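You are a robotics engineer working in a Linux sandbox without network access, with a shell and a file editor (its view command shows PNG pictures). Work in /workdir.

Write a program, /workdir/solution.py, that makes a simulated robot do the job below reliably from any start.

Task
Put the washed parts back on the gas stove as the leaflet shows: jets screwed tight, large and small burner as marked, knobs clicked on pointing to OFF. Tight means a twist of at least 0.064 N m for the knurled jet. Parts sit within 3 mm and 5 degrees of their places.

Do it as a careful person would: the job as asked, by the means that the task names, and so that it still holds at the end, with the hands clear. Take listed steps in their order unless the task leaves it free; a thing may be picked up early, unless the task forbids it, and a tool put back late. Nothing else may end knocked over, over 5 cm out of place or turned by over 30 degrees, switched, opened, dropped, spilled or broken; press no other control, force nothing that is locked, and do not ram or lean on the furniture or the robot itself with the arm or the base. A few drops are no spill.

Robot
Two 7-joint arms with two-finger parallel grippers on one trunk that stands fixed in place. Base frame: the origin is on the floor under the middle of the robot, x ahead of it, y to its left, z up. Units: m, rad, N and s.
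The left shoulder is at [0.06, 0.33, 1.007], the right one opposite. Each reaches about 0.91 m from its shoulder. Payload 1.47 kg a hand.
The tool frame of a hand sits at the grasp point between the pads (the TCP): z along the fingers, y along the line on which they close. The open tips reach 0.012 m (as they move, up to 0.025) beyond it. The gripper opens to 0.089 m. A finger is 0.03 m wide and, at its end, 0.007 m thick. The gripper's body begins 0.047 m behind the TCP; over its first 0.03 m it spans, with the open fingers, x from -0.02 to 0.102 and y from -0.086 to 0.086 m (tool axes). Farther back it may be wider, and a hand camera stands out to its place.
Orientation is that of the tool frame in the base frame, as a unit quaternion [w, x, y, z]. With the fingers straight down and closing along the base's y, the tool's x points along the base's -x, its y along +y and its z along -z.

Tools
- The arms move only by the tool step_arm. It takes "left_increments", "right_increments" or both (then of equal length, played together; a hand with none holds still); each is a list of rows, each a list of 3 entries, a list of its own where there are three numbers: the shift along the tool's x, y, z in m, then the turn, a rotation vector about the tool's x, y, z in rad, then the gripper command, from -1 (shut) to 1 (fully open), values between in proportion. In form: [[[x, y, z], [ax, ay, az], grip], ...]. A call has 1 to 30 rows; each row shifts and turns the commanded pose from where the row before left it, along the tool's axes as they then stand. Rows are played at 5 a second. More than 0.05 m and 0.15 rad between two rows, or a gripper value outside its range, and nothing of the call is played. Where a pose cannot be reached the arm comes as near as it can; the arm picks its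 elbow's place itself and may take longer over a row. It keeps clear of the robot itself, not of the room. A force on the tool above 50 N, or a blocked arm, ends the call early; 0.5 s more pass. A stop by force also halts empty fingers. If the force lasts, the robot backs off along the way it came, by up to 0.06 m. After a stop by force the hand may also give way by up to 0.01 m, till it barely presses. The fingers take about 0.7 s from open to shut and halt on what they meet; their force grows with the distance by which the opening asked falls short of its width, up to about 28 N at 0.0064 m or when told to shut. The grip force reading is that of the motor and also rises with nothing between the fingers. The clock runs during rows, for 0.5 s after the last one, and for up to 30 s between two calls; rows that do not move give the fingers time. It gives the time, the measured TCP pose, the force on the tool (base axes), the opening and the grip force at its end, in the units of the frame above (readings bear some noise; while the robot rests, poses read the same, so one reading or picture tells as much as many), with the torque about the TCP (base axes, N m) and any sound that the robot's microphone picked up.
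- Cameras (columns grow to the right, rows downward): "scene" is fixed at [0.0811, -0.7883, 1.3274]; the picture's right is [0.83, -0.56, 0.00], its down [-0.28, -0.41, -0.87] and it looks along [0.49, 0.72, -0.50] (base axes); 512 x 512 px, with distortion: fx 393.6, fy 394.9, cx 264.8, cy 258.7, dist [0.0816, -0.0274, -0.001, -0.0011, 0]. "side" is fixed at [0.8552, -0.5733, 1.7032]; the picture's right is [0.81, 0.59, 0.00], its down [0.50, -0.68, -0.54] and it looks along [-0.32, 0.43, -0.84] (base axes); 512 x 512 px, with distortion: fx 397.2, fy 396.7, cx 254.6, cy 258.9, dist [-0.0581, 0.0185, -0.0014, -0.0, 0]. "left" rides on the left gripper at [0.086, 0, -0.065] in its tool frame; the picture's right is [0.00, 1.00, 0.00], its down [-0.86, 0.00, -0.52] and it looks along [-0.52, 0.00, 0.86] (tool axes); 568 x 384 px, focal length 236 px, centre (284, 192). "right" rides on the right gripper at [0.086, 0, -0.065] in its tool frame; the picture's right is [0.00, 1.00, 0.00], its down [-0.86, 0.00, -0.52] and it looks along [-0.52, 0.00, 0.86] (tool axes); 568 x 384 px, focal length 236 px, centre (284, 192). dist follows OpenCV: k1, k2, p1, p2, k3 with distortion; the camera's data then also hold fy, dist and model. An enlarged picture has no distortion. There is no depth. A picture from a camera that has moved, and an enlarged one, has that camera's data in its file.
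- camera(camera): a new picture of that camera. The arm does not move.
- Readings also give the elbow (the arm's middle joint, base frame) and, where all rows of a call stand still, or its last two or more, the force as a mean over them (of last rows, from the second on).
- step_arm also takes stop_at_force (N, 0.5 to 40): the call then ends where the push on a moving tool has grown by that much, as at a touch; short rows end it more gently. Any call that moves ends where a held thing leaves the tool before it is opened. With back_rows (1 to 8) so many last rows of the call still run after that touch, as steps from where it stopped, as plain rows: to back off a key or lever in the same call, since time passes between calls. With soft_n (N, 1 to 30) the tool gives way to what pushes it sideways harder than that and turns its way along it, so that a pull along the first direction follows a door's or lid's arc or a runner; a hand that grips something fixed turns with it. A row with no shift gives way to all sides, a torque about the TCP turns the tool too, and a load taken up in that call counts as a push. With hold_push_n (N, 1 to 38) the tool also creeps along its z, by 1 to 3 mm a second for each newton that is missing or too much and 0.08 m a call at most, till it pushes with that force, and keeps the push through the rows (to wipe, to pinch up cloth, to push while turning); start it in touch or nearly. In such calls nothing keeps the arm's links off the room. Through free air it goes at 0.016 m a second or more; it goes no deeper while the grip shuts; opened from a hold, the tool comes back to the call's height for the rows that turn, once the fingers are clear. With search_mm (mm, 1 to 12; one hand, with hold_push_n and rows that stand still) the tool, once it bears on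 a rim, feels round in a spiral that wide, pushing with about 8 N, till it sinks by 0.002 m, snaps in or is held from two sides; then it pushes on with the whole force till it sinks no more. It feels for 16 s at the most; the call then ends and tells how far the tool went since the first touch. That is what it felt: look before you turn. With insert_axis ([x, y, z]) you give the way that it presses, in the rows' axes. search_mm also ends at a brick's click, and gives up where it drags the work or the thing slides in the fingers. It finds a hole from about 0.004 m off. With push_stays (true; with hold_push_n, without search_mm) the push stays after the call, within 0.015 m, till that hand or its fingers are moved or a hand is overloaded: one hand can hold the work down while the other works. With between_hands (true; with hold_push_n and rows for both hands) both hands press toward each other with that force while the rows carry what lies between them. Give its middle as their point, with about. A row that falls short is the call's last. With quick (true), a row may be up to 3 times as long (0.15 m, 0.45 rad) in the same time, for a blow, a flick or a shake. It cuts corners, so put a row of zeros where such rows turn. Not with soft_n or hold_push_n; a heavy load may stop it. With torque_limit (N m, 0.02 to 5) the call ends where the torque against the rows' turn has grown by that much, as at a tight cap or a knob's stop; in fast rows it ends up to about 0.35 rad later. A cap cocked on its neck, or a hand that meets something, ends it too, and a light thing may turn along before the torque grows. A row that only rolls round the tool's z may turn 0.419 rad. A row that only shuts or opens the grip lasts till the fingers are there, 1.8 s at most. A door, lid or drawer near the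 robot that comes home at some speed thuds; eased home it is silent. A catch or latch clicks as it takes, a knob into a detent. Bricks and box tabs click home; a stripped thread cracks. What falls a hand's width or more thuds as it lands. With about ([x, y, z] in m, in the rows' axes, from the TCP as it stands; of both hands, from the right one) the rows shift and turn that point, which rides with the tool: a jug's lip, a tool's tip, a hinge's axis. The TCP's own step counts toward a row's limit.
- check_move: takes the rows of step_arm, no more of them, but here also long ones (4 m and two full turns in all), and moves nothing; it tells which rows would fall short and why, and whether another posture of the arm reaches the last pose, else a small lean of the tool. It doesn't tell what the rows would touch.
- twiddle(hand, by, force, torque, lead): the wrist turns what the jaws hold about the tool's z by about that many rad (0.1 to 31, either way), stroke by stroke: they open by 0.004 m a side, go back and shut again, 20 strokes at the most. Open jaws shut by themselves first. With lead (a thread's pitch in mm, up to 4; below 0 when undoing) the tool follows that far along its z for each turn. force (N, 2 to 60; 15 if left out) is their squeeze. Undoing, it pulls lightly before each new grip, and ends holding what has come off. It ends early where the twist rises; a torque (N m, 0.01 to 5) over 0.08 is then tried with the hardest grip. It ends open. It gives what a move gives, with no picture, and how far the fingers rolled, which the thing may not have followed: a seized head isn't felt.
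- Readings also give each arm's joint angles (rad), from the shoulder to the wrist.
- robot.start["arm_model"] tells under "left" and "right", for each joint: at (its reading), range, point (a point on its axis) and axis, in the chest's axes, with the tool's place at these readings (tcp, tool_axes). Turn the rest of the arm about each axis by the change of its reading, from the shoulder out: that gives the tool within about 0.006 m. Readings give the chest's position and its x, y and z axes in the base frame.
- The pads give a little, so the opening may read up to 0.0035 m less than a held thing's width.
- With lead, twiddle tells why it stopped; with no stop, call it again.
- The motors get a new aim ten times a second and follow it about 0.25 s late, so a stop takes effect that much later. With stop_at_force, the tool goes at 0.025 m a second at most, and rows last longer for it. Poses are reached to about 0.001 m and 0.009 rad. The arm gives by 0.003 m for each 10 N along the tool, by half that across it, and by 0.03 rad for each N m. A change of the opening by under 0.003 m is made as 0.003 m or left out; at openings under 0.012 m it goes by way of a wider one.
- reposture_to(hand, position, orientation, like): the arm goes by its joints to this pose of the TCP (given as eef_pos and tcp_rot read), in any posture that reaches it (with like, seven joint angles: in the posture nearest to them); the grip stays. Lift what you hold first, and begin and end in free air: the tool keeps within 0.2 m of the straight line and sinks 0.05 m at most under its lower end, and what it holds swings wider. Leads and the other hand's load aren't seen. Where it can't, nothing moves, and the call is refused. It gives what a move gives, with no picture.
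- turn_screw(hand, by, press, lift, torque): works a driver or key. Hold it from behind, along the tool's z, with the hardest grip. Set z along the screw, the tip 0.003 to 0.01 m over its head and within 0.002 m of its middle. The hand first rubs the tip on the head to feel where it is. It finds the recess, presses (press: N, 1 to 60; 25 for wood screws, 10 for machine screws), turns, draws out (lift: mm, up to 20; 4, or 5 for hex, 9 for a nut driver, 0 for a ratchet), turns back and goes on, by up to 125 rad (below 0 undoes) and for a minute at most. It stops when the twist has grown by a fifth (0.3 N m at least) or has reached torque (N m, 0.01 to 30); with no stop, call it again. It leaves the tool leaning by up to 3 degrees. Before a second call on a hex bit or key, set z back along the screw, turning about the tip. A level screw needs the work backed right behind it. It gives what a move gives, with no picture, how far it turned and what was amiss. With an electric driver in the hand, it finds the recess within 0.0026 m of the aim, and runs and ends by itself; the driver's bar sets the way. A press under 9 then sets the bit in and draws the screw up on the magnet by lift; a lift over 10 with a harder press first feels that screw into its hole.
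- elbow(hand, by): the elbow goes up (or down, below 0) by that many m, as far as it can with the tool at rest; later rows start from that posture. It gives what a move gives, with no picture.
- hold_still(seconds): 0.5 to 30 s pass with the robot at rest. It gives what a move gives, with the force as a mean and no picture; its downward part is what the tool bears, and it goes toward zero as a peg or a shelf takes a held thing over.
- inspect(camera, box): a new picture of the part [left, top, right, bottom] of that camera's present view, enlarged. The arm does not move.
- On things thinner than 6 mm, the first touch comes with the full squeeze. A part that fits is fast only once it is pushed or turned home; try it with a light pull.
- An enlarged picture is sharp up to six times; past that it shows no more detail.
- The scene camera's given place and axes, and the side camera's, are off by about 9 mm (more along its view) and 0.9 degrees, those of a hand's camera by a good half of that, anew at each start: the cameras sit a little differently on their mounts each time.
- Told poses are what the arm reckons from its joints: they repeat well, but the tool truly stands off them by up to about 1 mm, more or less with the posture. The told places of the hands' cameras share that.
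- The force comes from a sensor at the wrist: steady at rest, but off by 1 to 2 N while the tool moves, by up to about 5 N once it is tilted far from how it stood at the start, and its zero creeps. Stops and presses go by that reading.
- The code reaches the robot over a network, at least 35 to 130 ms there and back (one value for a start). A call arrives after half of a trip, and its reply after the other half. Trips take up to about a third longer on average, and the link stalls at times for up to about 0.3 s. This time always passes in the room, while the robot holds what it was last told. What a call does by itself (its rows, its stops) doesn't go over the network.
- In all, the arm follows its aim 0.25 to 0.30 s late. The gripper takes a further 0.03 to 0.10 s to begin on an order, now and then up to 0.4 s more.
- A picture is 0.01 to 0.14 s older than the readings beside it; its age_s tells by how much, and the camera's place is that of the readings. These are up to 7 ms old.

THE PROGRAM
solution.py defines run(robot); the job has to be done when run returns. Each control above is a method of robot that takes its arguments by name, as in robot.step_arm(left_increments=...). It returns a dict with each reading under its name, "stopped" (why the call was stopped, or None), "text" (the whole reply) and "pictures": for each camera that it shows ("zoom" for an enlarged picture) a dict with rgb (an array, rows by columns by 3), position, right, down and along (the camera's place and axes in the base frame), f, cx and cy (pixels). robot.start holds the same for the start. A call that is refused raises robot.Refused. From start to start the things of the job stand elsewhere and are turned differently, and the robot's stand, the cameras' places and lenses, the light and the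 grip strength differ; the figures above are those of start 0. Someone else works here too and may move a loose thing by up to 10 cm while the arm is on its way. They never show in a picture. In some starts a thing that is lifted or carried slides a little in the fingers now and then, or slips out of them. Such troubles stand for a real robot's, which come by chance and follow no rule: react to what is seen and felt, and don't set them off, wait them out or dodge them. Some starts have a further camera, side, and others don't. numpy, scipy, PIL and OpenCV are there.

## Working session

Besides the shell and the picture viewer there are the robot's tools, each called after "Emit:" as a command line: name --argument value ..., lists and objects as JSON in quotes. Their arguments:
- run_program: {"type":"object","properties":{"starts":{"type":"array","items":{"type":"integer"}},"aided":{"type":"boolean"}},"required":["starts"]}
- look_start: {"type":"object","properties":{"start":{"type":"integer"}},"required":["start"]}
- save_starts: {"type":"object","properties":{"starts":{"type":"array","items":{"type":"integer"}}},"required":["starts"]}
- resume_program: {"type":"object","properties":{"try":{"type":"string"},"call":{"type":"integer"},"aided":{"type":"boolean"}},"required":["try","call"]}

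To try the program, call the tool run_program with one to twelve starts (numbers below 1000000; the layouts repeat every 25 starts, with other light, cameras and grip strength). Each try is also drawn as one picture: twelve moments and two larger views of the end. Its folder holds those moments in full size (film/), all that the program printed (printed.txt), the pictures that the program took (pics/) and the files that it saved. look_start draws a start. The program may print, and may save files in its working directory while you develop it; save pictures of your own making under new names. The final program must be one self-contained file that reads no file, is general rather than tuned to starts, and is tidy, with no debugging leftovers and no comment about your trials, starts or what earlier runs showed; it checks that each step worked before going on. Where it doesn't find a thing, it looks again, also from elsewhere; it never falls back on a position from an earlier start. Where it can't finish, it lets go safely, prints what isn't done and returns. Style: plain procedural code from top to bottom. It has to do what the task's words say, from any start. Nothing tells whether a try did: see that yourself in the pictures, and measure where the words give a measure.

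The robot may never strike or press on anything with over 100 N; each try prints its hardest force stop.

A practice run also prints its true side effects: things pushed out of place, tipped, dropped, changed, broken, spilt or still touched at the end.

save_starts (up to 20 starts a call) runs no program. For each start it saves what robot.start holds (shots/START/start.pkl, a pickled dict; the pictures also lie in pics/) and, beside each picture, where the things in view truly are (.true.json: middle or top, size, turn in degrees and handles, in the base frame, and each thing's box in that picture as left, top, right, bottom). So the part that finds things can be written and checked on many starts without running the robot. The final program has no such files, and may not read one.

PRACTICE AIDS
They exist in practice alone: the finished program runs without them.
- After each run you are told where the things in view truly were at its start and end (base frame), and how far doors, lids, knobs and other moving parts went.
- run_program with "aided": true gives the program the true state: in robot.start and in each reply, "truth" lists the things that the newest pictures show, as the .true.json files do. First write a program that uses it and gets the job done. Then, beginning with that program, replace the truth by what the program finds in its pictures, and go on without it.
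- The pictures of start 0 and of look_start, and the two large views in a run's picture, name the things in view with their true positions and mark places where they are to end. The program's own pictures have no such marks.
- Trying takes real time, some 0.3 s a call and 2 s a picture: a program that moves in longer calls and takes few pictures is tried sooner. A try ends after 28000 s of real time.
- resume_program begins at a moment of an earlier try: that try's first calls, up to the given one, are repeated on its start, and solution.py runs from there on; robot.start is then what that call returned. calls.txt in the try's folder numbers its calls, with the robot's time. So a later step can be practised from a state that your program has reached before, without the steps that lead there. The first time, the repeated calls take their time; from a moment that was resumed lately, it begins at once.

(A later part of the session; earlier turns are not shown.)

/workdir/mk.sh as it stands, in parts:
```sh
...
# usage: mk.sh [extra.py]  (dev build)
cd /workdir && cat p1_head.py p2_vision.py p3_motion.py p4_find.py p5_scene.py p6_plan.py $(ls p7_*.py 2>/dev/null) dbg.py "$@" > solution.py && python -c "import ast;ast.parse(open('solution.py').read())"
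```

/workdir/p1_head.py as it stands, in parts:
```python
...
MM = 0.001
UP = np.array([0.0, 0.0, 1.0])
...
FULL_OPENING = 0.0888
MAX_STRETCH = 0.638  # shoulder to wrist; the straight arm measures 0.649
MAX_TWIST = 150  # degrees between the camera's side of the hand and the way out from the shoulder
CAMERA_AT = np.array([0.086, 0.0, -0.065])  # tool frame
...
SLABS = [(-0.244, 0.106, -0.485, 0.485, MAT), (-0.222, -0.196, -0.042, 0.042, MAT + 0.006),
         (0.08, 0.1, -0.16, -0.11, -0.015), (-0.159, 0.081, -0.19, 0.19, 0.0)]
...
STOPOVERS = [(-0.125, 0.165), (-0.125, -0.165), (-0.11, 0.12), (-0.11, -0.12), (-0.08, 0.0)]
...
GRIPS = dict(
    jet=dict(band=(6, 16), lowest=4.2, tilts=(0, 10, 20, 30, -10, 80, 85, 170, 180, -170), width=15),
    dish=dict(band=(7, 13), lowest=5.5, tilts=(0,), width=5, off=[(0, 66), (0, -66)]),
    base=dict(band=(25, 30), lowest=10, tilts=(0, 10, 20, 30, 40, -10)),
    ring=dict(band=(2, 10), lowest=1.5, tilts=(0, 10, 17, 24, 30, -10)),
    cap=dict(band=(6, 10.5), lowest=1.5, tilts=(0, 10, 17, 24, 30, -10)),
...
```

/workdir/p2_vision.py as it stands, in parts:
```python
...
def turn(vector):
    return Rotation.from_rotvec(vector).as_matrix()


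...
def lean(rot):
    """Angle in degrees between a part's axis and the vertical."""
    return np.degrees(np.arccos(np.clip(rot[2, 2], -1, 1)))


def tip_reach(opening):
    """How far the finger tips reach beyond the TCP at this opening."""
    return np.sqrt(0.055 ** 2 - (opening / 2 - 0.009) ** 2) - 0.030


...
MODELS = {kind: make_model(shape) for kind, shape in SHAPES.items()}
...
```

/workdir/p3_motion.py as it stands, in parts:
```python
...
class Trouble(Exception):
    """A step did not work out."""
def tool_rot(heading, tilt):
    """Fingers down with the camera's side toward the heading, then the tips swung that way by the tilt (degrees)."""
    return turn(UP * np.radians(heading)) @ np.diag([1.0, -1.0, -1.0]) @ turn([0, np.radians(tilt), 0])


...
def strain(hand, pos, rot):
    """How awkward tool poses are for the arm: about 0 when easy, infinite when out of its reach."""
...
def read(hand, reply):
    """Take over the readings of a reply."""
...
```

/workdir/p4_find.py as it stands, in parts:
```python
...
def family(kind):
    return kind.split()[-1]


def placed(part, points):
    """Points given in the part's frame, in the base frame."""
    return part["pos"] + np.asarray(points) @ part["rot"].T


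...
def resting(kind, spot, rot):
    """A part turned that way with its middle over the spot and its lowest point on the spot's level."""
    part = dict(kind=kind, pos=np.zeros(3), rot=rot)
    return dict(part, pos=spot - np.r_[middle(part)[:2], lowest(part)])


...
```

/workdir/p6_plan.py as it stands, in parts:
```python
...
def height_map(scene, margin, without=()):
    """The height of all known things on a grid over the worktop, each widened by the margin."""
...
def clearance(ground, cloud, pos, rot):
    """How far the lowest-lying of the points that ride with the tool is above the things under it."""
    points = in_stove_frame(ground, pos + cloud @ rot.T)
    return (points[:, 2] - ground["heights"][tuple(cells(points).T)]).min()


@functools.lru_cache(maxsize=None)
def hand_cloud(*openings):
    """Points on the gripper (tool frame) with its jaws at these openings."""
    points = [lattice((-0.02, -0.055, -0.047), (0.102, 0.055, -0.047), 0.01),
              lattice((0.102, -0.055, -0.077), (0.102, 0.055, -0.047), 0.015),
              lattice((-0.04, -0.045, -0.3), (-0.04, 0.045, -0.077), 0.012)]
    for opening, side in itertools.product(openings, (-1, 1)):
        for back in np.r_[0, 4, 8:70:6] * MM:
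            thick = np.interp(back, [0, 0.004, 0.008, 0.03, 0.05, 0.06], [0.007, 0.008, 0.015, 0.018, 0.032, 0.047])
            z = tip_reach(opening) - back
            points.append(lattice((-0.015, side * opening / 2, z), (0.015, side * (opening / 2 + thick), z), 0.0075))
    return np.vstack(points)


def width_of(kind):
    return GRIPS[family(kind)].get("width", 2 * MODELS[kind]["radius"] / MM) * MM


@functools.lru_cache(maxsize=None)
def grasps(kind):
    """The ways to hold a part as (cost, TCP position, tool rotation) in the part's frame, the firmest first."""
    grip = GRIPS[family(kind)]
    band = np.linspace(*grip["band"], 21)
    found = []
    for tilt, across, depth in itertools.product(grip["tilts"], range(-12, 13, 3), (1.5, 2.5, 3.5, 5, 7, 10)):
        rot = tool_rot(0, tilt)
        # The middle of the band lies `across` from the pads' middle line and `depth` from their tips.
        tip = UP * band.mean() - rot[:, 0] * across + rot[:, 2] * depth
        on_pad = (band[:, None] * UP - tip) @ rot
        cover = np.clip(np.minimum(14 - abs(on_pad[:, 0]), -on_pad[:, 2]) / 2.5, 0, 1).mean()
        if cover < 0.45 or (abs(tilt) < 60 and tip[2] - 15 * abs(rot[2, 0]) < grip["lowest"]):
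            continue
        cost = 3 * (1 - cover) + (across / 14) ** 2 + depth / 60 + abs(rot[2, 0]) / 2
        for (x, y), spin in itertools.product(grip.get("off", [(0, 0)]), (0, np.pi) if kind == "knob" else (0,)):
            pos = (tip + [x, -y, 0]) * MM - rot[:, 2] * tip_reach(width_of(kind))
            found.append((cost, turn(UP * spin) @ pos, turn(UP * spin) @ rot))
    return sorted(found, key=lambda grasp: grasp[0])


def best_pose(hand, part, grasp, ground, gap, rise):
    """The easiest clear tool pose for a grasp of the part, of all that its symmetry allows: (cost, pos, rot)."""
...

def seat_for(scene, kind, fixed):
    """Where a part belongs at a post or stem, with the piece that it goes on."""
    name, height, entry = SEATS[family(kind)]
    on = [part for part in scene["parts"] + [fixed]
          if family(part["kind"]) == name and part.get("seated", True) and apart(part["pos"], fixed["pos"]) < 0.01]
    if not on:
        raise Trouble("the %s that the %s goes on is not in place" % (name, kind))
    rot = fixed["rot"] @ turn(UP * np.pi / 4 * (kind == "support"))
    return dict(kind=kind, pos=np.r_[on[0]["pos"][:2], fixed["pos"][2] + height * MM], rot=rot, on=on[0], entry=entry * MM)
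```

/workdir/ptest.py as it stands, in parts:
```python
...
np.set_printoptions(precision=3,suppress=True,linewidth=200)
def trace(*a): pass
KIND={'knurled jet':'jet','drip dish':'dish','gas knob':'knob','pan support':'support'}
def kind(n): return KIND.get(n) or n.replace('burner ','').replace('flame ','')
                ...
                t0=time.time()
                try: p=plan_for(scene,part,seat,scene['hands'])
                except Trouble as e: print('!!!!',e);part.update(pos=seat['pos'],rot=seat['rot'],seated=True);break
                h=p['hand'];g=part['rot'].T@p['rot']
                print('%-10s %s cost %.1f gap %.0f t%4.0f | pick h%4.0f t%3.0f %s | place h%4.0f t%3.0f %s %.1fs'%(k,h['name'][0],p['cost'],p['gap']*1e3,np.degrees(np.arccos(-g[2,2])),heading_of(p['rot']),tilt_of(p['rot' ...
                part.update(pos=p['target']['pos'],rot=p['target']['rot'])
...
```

```bash
cd /workdir && cut -c1-330 runs/012_start11/log.txt | sed 's/F \[.*w 88.8//' | grep -E " t(8|7|6)[0-9] |reach"; cat runs/012_start11/printed.txt
```

```text
    19.1 r n14 at [ 0.5216 -0.2125  0.8987] h90 t87 err [ 0.6 -0.5 -1.3]  q [  -2   33  -17  117   79  103 -151] est 0.416 [ 74  96 148]   
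    20.5 r n4 at [ 0.5205 -0.2119  0.8691] h90 t87 err [-0.5  0.1 -0.9]  q [  -2   37  -16  116   80  103 -154] est 0.421 [ 74  95 151]   
    29.0 r n14 at [ 0.5205 -0.2121  0.8996] h75 t87 err [-0.5 -0.1 -0.4]  q [  10   26  -28  131   94   98 -155] est 0.348 [ 88  88 153]   
    30.5 r n4 at [ 0.5207 -0.2122  0.869 ] h75 t87 err [-0.3 -0.2 -1. ]  q [   9   31  -27  130   94   99 -158] est 0.356 [ 88  88 156]   
    39.0 r n14 at [ 0.5209 -0.2127  0.8988] h60 t87 err [-0.1 -0.7 -1.2]  q [  28   21  -43  144  110   94 -156] est 0.290 [104  81 157]   
    40.5 r n4 at [ 0.521  -0.2124  0.8686] h60 t87 err [ 0.  -0.4 -1.4]  q [  26   28  -40  142  112   98 -159] est 0.300 [104  83 162]   
    49.8 r n14 at [ 0.5209 -0.2127  0.8985] h105 t87 err [-0.1 -0.7 -1.5]  q [   3   43  -23  101   73  116 -150] est 0.480 [ 64 105 145]   
    51.2 r n4 at [ 0.5205 -0.2123  0.8698] h105 t87 err [-0.5 -0.3 -0.2]  q [   3   46  -21  100   73  115 -152] est 0.485 [ 63 104 147]   
    59.8 r n14 at [ 0.5212 -0.2123  0.8993] h120 t87 err [ 0.2 -0.3 -0.7]  q [   2   52  -20   84   65  125 -149] est 0.541 [ 56 116 142]   
    61.2 r n4 at [ 0.5211 -0.2124  0.8688] h120 t87 err [ 0.1 -0.4 -1.2]  q [   1   55  -19   83   65  124 -151] est 0.546 [ 55 115 144]   
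    76.2 r n14 at [ 0.5245 -0.1752  0.8994] h90 t87 err [ 0.5 -0.2 -0.6]  q [  12   34  -27  119   87  105 -151] est 0.407 [ 79  93 148]   
    77.7 r n4 at [ 0.5245 -0.1759  0.8687] h90 t87 err [ 0.5 -0.9 -1.3]  q [  11   38  -26  117   87  105 -154] est 0.415 [ 78  93 151]   
    91.9 r n14 at [ 0.6243 -0.281   0.9   ] h90 t87 err [0.3 0.  0. ]  q [ -11   50  -14   87   80  109 -139] est 0.534 [ 72 102 136]   
    93.3 r n4 at [ 0.6239 -0.2809  0.8701] h90 t87 err [-0.1  0.1  0.1]  q [ -11   53  -13   86   80  108 -142] est 0.537 [ 72 101 139]   
   107.5 l n14 at [0.5243 0.1555 0.8997] h-90 t87 err [ 0.3  0.5 -0.3]  q [   6   31  -17  120   85   99 -151] est 0.403 [ -81   92 -148]   
   109.1 l n4 at [0.5241 0.1555 0.8697] h-90 t87 err [ 0.1  0.5 -0.3]  q [   5   36  -16  118   86   99 -154] est 0.410 [ -81   91 -151]   
   117.8 l n14 at [0.5247 0.1558 0.8997] h-110 t87 err [ 0.7  0.8 -0.3]  q [   1   43  -11   98   71  110 -146] est 0.493 [ -66  105 -143]   
   119.3 l n4 at [0.524  0.1554 0.8698] h-110 t87 err [ 0.   0.4 -0.2]  q [   2   47  -12   97   71  110 -149] est 0.497 [ -65  104 -145]   
   134.0 l n14 at [0.5247 0.051  0.8993] h-90 t87 err [ 0.7  1.  -0.7]  q [  10   30   -6  121   94   87 -150] est 0.399 [ -93   85 -148]   
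   135.5 l n4 at [0.525  0.0507 0.8694] h-90 t87 err [ 1.   0.7 -0.6]  q [  10   34   -6  119   95   87 -153] est 0.406 [ -93   85 -151]   
   144.2 l n14 at [0.5247 0.0503 0.8996] h-110 t87 err [ 0.7  0.3 -0.4]  q [   6   41   -2  100   76   99 -143] est 0.486 [ -75   97 -141]   
   145.7 l n4 at [0.5243 0.0502 0.8698] h-110 t87 err [ 0.3  0.2 -0.2]  q [   6   45   -2   99   76   98 -146] est 0.491 [ -75   97 -144]   
```

```bash
cd /workdir && python - <<'E'
s=open('p6_plan.py').read()
a=s.index('@functools.lru_cache(maxsize=None)\ndef grasps');b=s.index('def seat_for')
s=s[:a]+'''@functools.lru_cache(maxsize=None)
def grasps(kind):
    """The ways to hold a part as (cost, TCP position, tool rotation) in the part's frame."""
    grip = GRIPS[family(kind)]
    band = np.linspace(*grip["band"], 21)
    found = []
    for tilt, across, depth in itertools.product(grip["tilts"], (0, -5, 5, -9, 9), (1.8, 3, 4.3, 7)):
        rot = tool_rot(0, tilt)
        # The middle of the band lies `across` from the pads' middle line and `depth` from their tips.
        tip = UP * band.mean() - rot[:, 0] * across + rot[:, 2] * depth
        on_pad = (band[:, None] * UP - tip) @ rot
        cover = np.clip(np.minimum(14 - abs(on_pad[:, 0]), -on_pad[:, 2]) / 3, 0, 1).mean()
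        if cover < 0.45 or (abs(tilt) < 60 and tip[2] - 15 * abs(rot[2, 0]) < grip["lowest"]):
            continue
        cost = 3 * (1 - cover) + (across / 14) ** 2 + depth / 60 + abs(rot[2, 0] * rot[2, 2]) / 2
        for (x, y), spin in itertools.product(grip.get("off", [(0, 0)]), (0, np.pi) if kind == "knob" else (0,)):
            pos = (tip + [x, -y, 0]) * MM - rot[:, 2] * tip_reach(width_of(kind))
            found.append((cost, turn(UP * spin) @ pos, turn(UP * spin) @ rot))
    return found


def surroundings(scene, without):
    """Height maps for a roomy and a tight grasp, each with the jaws' gap to the part and its extra cost."""
    return [(height_map(scene, margin, without), gap, extra) for margin, gap, extra in ((0.006, 0.008, 0), (0.003, 0.005, 1))]


def best_pose(hand, part, grasp, around):
    """The easiest clear tool pose for a grasp of the part, of all that the part's symmetry allows."""
    copies = dict(knob=1, support=4).get(part["kind"], 24)
    rots = part["rot"]
    if copies == 24 and 10 < lean(rots) < 170:
        slope = np.cross(UP, rots[:, 2]) @ rots
        rots = rots @ turn(UP * np.arctan2(slope[1], slope[0]))
    rots = rots @ turn(np.outer(np.arange(copies) * 2 * np.pi / copies, UP))
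    poss, rots = part["pos"] + rots @ grasp[1], rots @ grasp[2]
    usable = (rots[:, 2, 2] < 0.02) & (abs(rots[:, 2, 1]) < 0.7) & (rots[:, 2, 0] > -0.75)
    poss, rots = poss[usable], rots[usable]
    best = dict(cost=np.inf)
    if usable.any():
        costs = strain(hand, np.array([poss, poss + UP * (0.02 + part.get("entry", 0))]), rots).max(axis=0)
        costs += 4 * rots[:, 2, 1] ** 2
        width = width_of(part["kind"])
        for (ground, gap, extra), k in itertools.product(around, np.argsort(costs)):
            if costs[k] + extra < best["cost"]:
                if clearance(ground, hand_cloud(width, min(width + 2 * gap, FULL_OPENING)), poss[k], rots[k]) > 0.9 * MM:
                    best = dict(cost=costs[k] + extra, hand=hand, pos=poss[k], rot=rots[k], gap=gap)
    return best


def stopovers(scene, part):
    """Free places on the stove's top at which the part could be set down and taken anew."""
    ground = height_map(scene, 0.008, [part])
    rots = [np.eye(3)]
    if part["kind"] == "knob":
        rots = [turn(UP * yaw) for yaw in np.radians([0, 90, -90])]
    if part["kind"] == "jet" and lean(part["rot"]) > 45:
        rots += [turn(UP * yaw) @ turn([0, np.pi / 2, 0]) for yaw in np.radians([90, -90])]
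    for rot, (x, y) in itertools.product(rots, STOPOVERS):
        stop = resting(part["kind"], placed(scene["stove"], (x, y, 0)), scene["stove"]["rot"] @ rot)
        fits = MODELS[part["kind"]]["radius"] < min(x - SLABS[-1][0], SLABS[-1][3] - abs(y)) - 0.01
        if fits and clearance(ground, MODELS[part["kind"]]["cloud"], stop["pos"], stop["rot"]) > -MM:
            yield stop


def plan_for(scene, part, seat):
    """The first move on the best route of a part to its seat: how to take it, and where to put it."""
    ways = list(itertools.product(grasps(part["kind"]), scene["hands"]))
    firmness = np.array([grasp[0] for grasp, _ in ways])

    def station(pose, around):
        holds = [best_pose(hand, pose, grasp, around) for grasp, hand in ways]
        return dict(pose=pose, holds=holds, costs=np.array([hold["cost"] for hold in holds]))

    def cost_of(route):
        return sum((firmness + a["costs"] + b["costs"]).min() + 1 for a, b in zip(route, route[1:]))

    around = surroundings(scene, [part])
    route = [station(part, around), station(seat, surroundings(scene, [part, seat["on"]]))]
    if cost_of(route) > 3.5:
        stops = [station(stop, around) for stop in stopovers(scene, part)]
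        route = min(([route[0], *between, route[1]] for n in range(4) for between in itertools.permutations(stops, n)),
                    key=cost_of)
    if cost_of(route) == np.inf:
        raise Trouble("no way was found to take hold of the %s" % part["kind"])
    k = np.argmin(firmness + route[0]["costs"] + route[1]["costs"])
    plan = dict(route[0]["holds"][k], grasp=ways[k][0], end_rot=route[1]["holds"][k]["rot"], target=route[1]["pose"])
    trace(plan["hand"], "plan", plan, cost_of(route), len(route))
    return plan


'''+s[b:]
open('p6_plan.py','w').write(s)
s=open('p1_head.py').read()
s=s.replace("MAX_TWIST = 150 ","MAX_TWIST = 160 ").replace("tilts=(0, 10, 20, 30, -10, 80, 85, 170, 180, -170)","tilts=(0, 10, 20, 30, -10, 86, 90, 176, 180, -176)")
open('p1_head.py','w').write(s)
s=open('ptest.py').read()
s=s.replace("plan_for(scene,part,seat,scene['hands'])","plan_for(scene,part,seat)").replace("np.arccos(-g[2,2])","np.arctan2(g[2,0],-g[2,2])").replace("def trace(*a): pass","def trace(*a):\n    global LAST;LAST=a").replace("p['cost'],p['gap']","LAST[3],p['gap']")
s=s.replace("                h=p['hand'];","                if ONLY and name!=ONLY and p['target'] is seat: part.update(pos=seat['pos'],rot=seat['rot'],seated=True);break\n                h=p['hand'];").replace("LY=0","import os\nLY=float(os.environ.get('LY',0));ONLY=os.environ.get('ONLY')")
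open('ptest.py','w').write(s)
E
(ONLY=jet python ptest.py 8 10 0 1 2 3 > /tmp/a.txt 2>&1 &  ONLY=jet python ptest.py 11 4 5 6 7 > /tmp/b.txt 2>&1; wait); cat /tmp/a.txt /tmp/b.txt
```

```text
--- 8 [ 0.749 -0.06   0.808]
jet        l cost 2.4 gap 8 t  20 | pick h -73 t 20 [  0.56 -16.76  31.96 -38.92] | place h -30 t 20  0.6s
jet        r cost 6.9 gap 8 t  90 | pick h  -0 t  0 [  0.35  -0.    28.71 -11.81] | place h  90 t  0 STOP [-0.08  -0.009  0.007] l90 4.0s
jet        r cost 4.6 gap 8 t  90 | pick h  90 t  0 [ 0.6  -0.   63.71 65.53] | place h  90 t 90 STOP [-0.125 -0.165  0.   ] l0 3.5s
jet        r cost 2.0 gap 8 t  10 | pick h  15 t 10 [ 0.46  1.41 35.    5.69] | place h  15 t 10  0.3s
small cap  l cost 2.6 gap 8 t   0 | pick h   9 t  0 [ 0.45  0.   37.87  1.99] | place h -30 t  0 STOP [-0.11  0.12  0.  ] l0 0.5s
--- 10 [ 0.746 -0.116  0.808]
jet        l cost 4.5 gap 8 t   0 | pick h -96 t  0 [  0.56   0.    51.57 -75.13] | place h -30 t  0 STOP [-0.125  0.165  0.   ] l0 1.4s
jet        r cost 2.4 gap 8 t  20 | pick h  15 t 20 [  0.53 -13.02  31.76 -29.8 ] | place h  30 t 20  0.4s
jet        r cost 2.1 gap 8 t   0 | pick h  18 t  0 [ 0.4   0.   34.18 -2.83] | place h  15 t  0  0.9s
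small base l cost 2.5 gap 8 t  10 | pick h   0 t 10 [ 0.61  0.31 51.49  1.56] | place h -30 t 10 STOP [-0.11  0.12  0.  ] l0 0.6s
small cap  l cost 2.6 gap 8 t   0 | pick h  -1 t  0 [ 0.45  0.   37.82 -1.44] | place h -30 t  0 STOP [-0.11  0.12  0.  ] l0 0.3s
--- 0 [ 0.699 -0.01   0.808]
jet        l cost 2.0 gap 8 t   0 | pick h  -4 t  0 [ 0.41  0.   35.06 17.56] | place h -15 t  0  1.2s
jet        r cost 1.8 gap 8 t   0 | pick h  48 t  0 [ 0.55  0.   49.56 -1.36] | place h  15 t  0  0.5s
--- 1 [ 0.748 -0.068  0.808]
jet        l cost 2.8 gap 8 t  10 | pick h  -1 t 10 [ 0.47 10.36 30.49 39.91] | place h -30 t 10  0.7s
jet        r cost 3.8 gap 8 t  20 | pick h -11 t 20 [  0.37 -46.28  18.91 -78.04] | place h  15 t 20  2.5s
!!!! no way was found to take hold of the support
knob       l cost 4.2 gap 8 t   0 | pick h  -8 t 24 [ 0.5  36.76 32.78 71.53] | place h   0 t  0 STOP [-0.11  0.12  0.  ] l0 0.2s
--- 2 [ 0.749 -0.11   0.808]
jet        l cost 3.2 gap 8 t  20 | pick h  11 t 20 [ 0.48 32.81 32.51 83.76] | place h -30 t 20  0.8s
jet        r cost 2.1 gap 8 t   0 | pick h   5 t  0 [ 0.4   0.   34.38  1.65] | place h  15 t  0  0.3s
small cap  l cost 2.6 gap 8 t   0 | pick h  -3 t  0 [ 0.45  0.   38.47 -2.56] | place h -30 t  0 STOP [-0.11  0.12  0.  ] l0 0.3s
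--- 3 [ 0.749 -0.11   0.808]
jet        l cost 3.1 gap 8 t  20 | pick h   4 t 20 [ 0.52 28.61 36.24 76.98] | place h -30 t 20  0.8s
jet        r cost 2.1 gap 8 t   0 | pick h   6 t  0 [ 0.43  0.   36.75 -3.89] | place h  15 t  0  0.5s
knob       r cost 4.3 gap 8 t   0 | pick h  12 t  0 [ 0.42  0.   37.31 -3.72] | place h -90 t  0 STOP [-0.11 -0.12  0.  ] l0 0.2s
--- 11 [ 0.646 -0.047  0.808]
jet        l cost 1.8 gap 8 t   0 | pick h -26 t  0 [ 0.34  0.   29.79  6.77] | place h -30 t  0  0.6s
jet        l cost 8.4 gap 8 t 180 | pick h-139 t -0 [  0.56   0.    49.86 -77.61] | place h -90 t 90 STOP [-0.125  0.174  0.007] l90 5.0s
jet        l cost 4.4 gap 8 t  90 | pick h -90 t  0 [  0.44  -0.    45.04 -64.56] | place h  15 t 90 STOP [-0.125 -0.165  0.   ] l0 5.5s
jet        r cost 1.8 gap 8 t   0 | pick h  15 t  0 [ 0.41  0.   43.05  0.64] | place h  15 t  0  1.7s
--- 4 [ 0.699 -0.06   0.808]
jet        l cost 2.1 gap 8 t  10 | pick h -10 t 10 [ 0.46 11.61 30.49 45.25] | place h -30 t 10  0.5s
jet        r cost 1.8 gap 8 t   0 | pick h   7 t  0 [  0.41   0.    34.74 -16.57] | place h  15 t  0  0.5s
--- 5 [ 0.748 -0.102  0.808]
jet        r cost 4.1 gap 5 t  20 | pick h  -5 t 20 [  0.48 -32.5   30.23 -77.65] | place h  30 t 20  2.1s
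jet        r cost 2.1 gap 8 t  10 | pick h   5 t 10 [  0.46  -9.79  30.05 -37.13] | place h  15 t 10  0.4s
small cap  l cost 2.6 gap 8 t   0 | pick h   0 t  0 [ 0.45  0.   37.66  0.09] | place h -30 t  0 STOP [-0.11  0.12  0.  ] l0 0.3s
--- 6 [ 0.657 -0.066  0.808]
jet        l cost 1.8 gap 8 t   0 | pick h -35 t  0 [ 0.36  0.   31.03 -4.17] | place h -30 t  0  0.5s
jet        r cost 1.9 gap 8 t   0 | pick h   8 t  0 [ 0.31  0.   28.38 -5.64] | place h  15 t  0  0.5s
--- 7 [ 0.749 -0.06   0.808]
jet        r cost 2.7 gap 8 t  20 | pick h  -1 t 20 [  0.53 -26.41  34.33 -66.77] | place h  30 t 20  0.4s
jet        r cost 4.3 gap 5 t  10 | pick h  -6 t 10 [  0.36 -15.75  20.58 -46.41] | place h  15 t 10  1.7s
small cap  l cost 2.7 gap 8 t   0 | pick h   7 t  0 [ 0.38  0.   31.64  1.01] | place h -30 t  0 STOP [-0.11  0.12  0.  ] l0 0.3s
```

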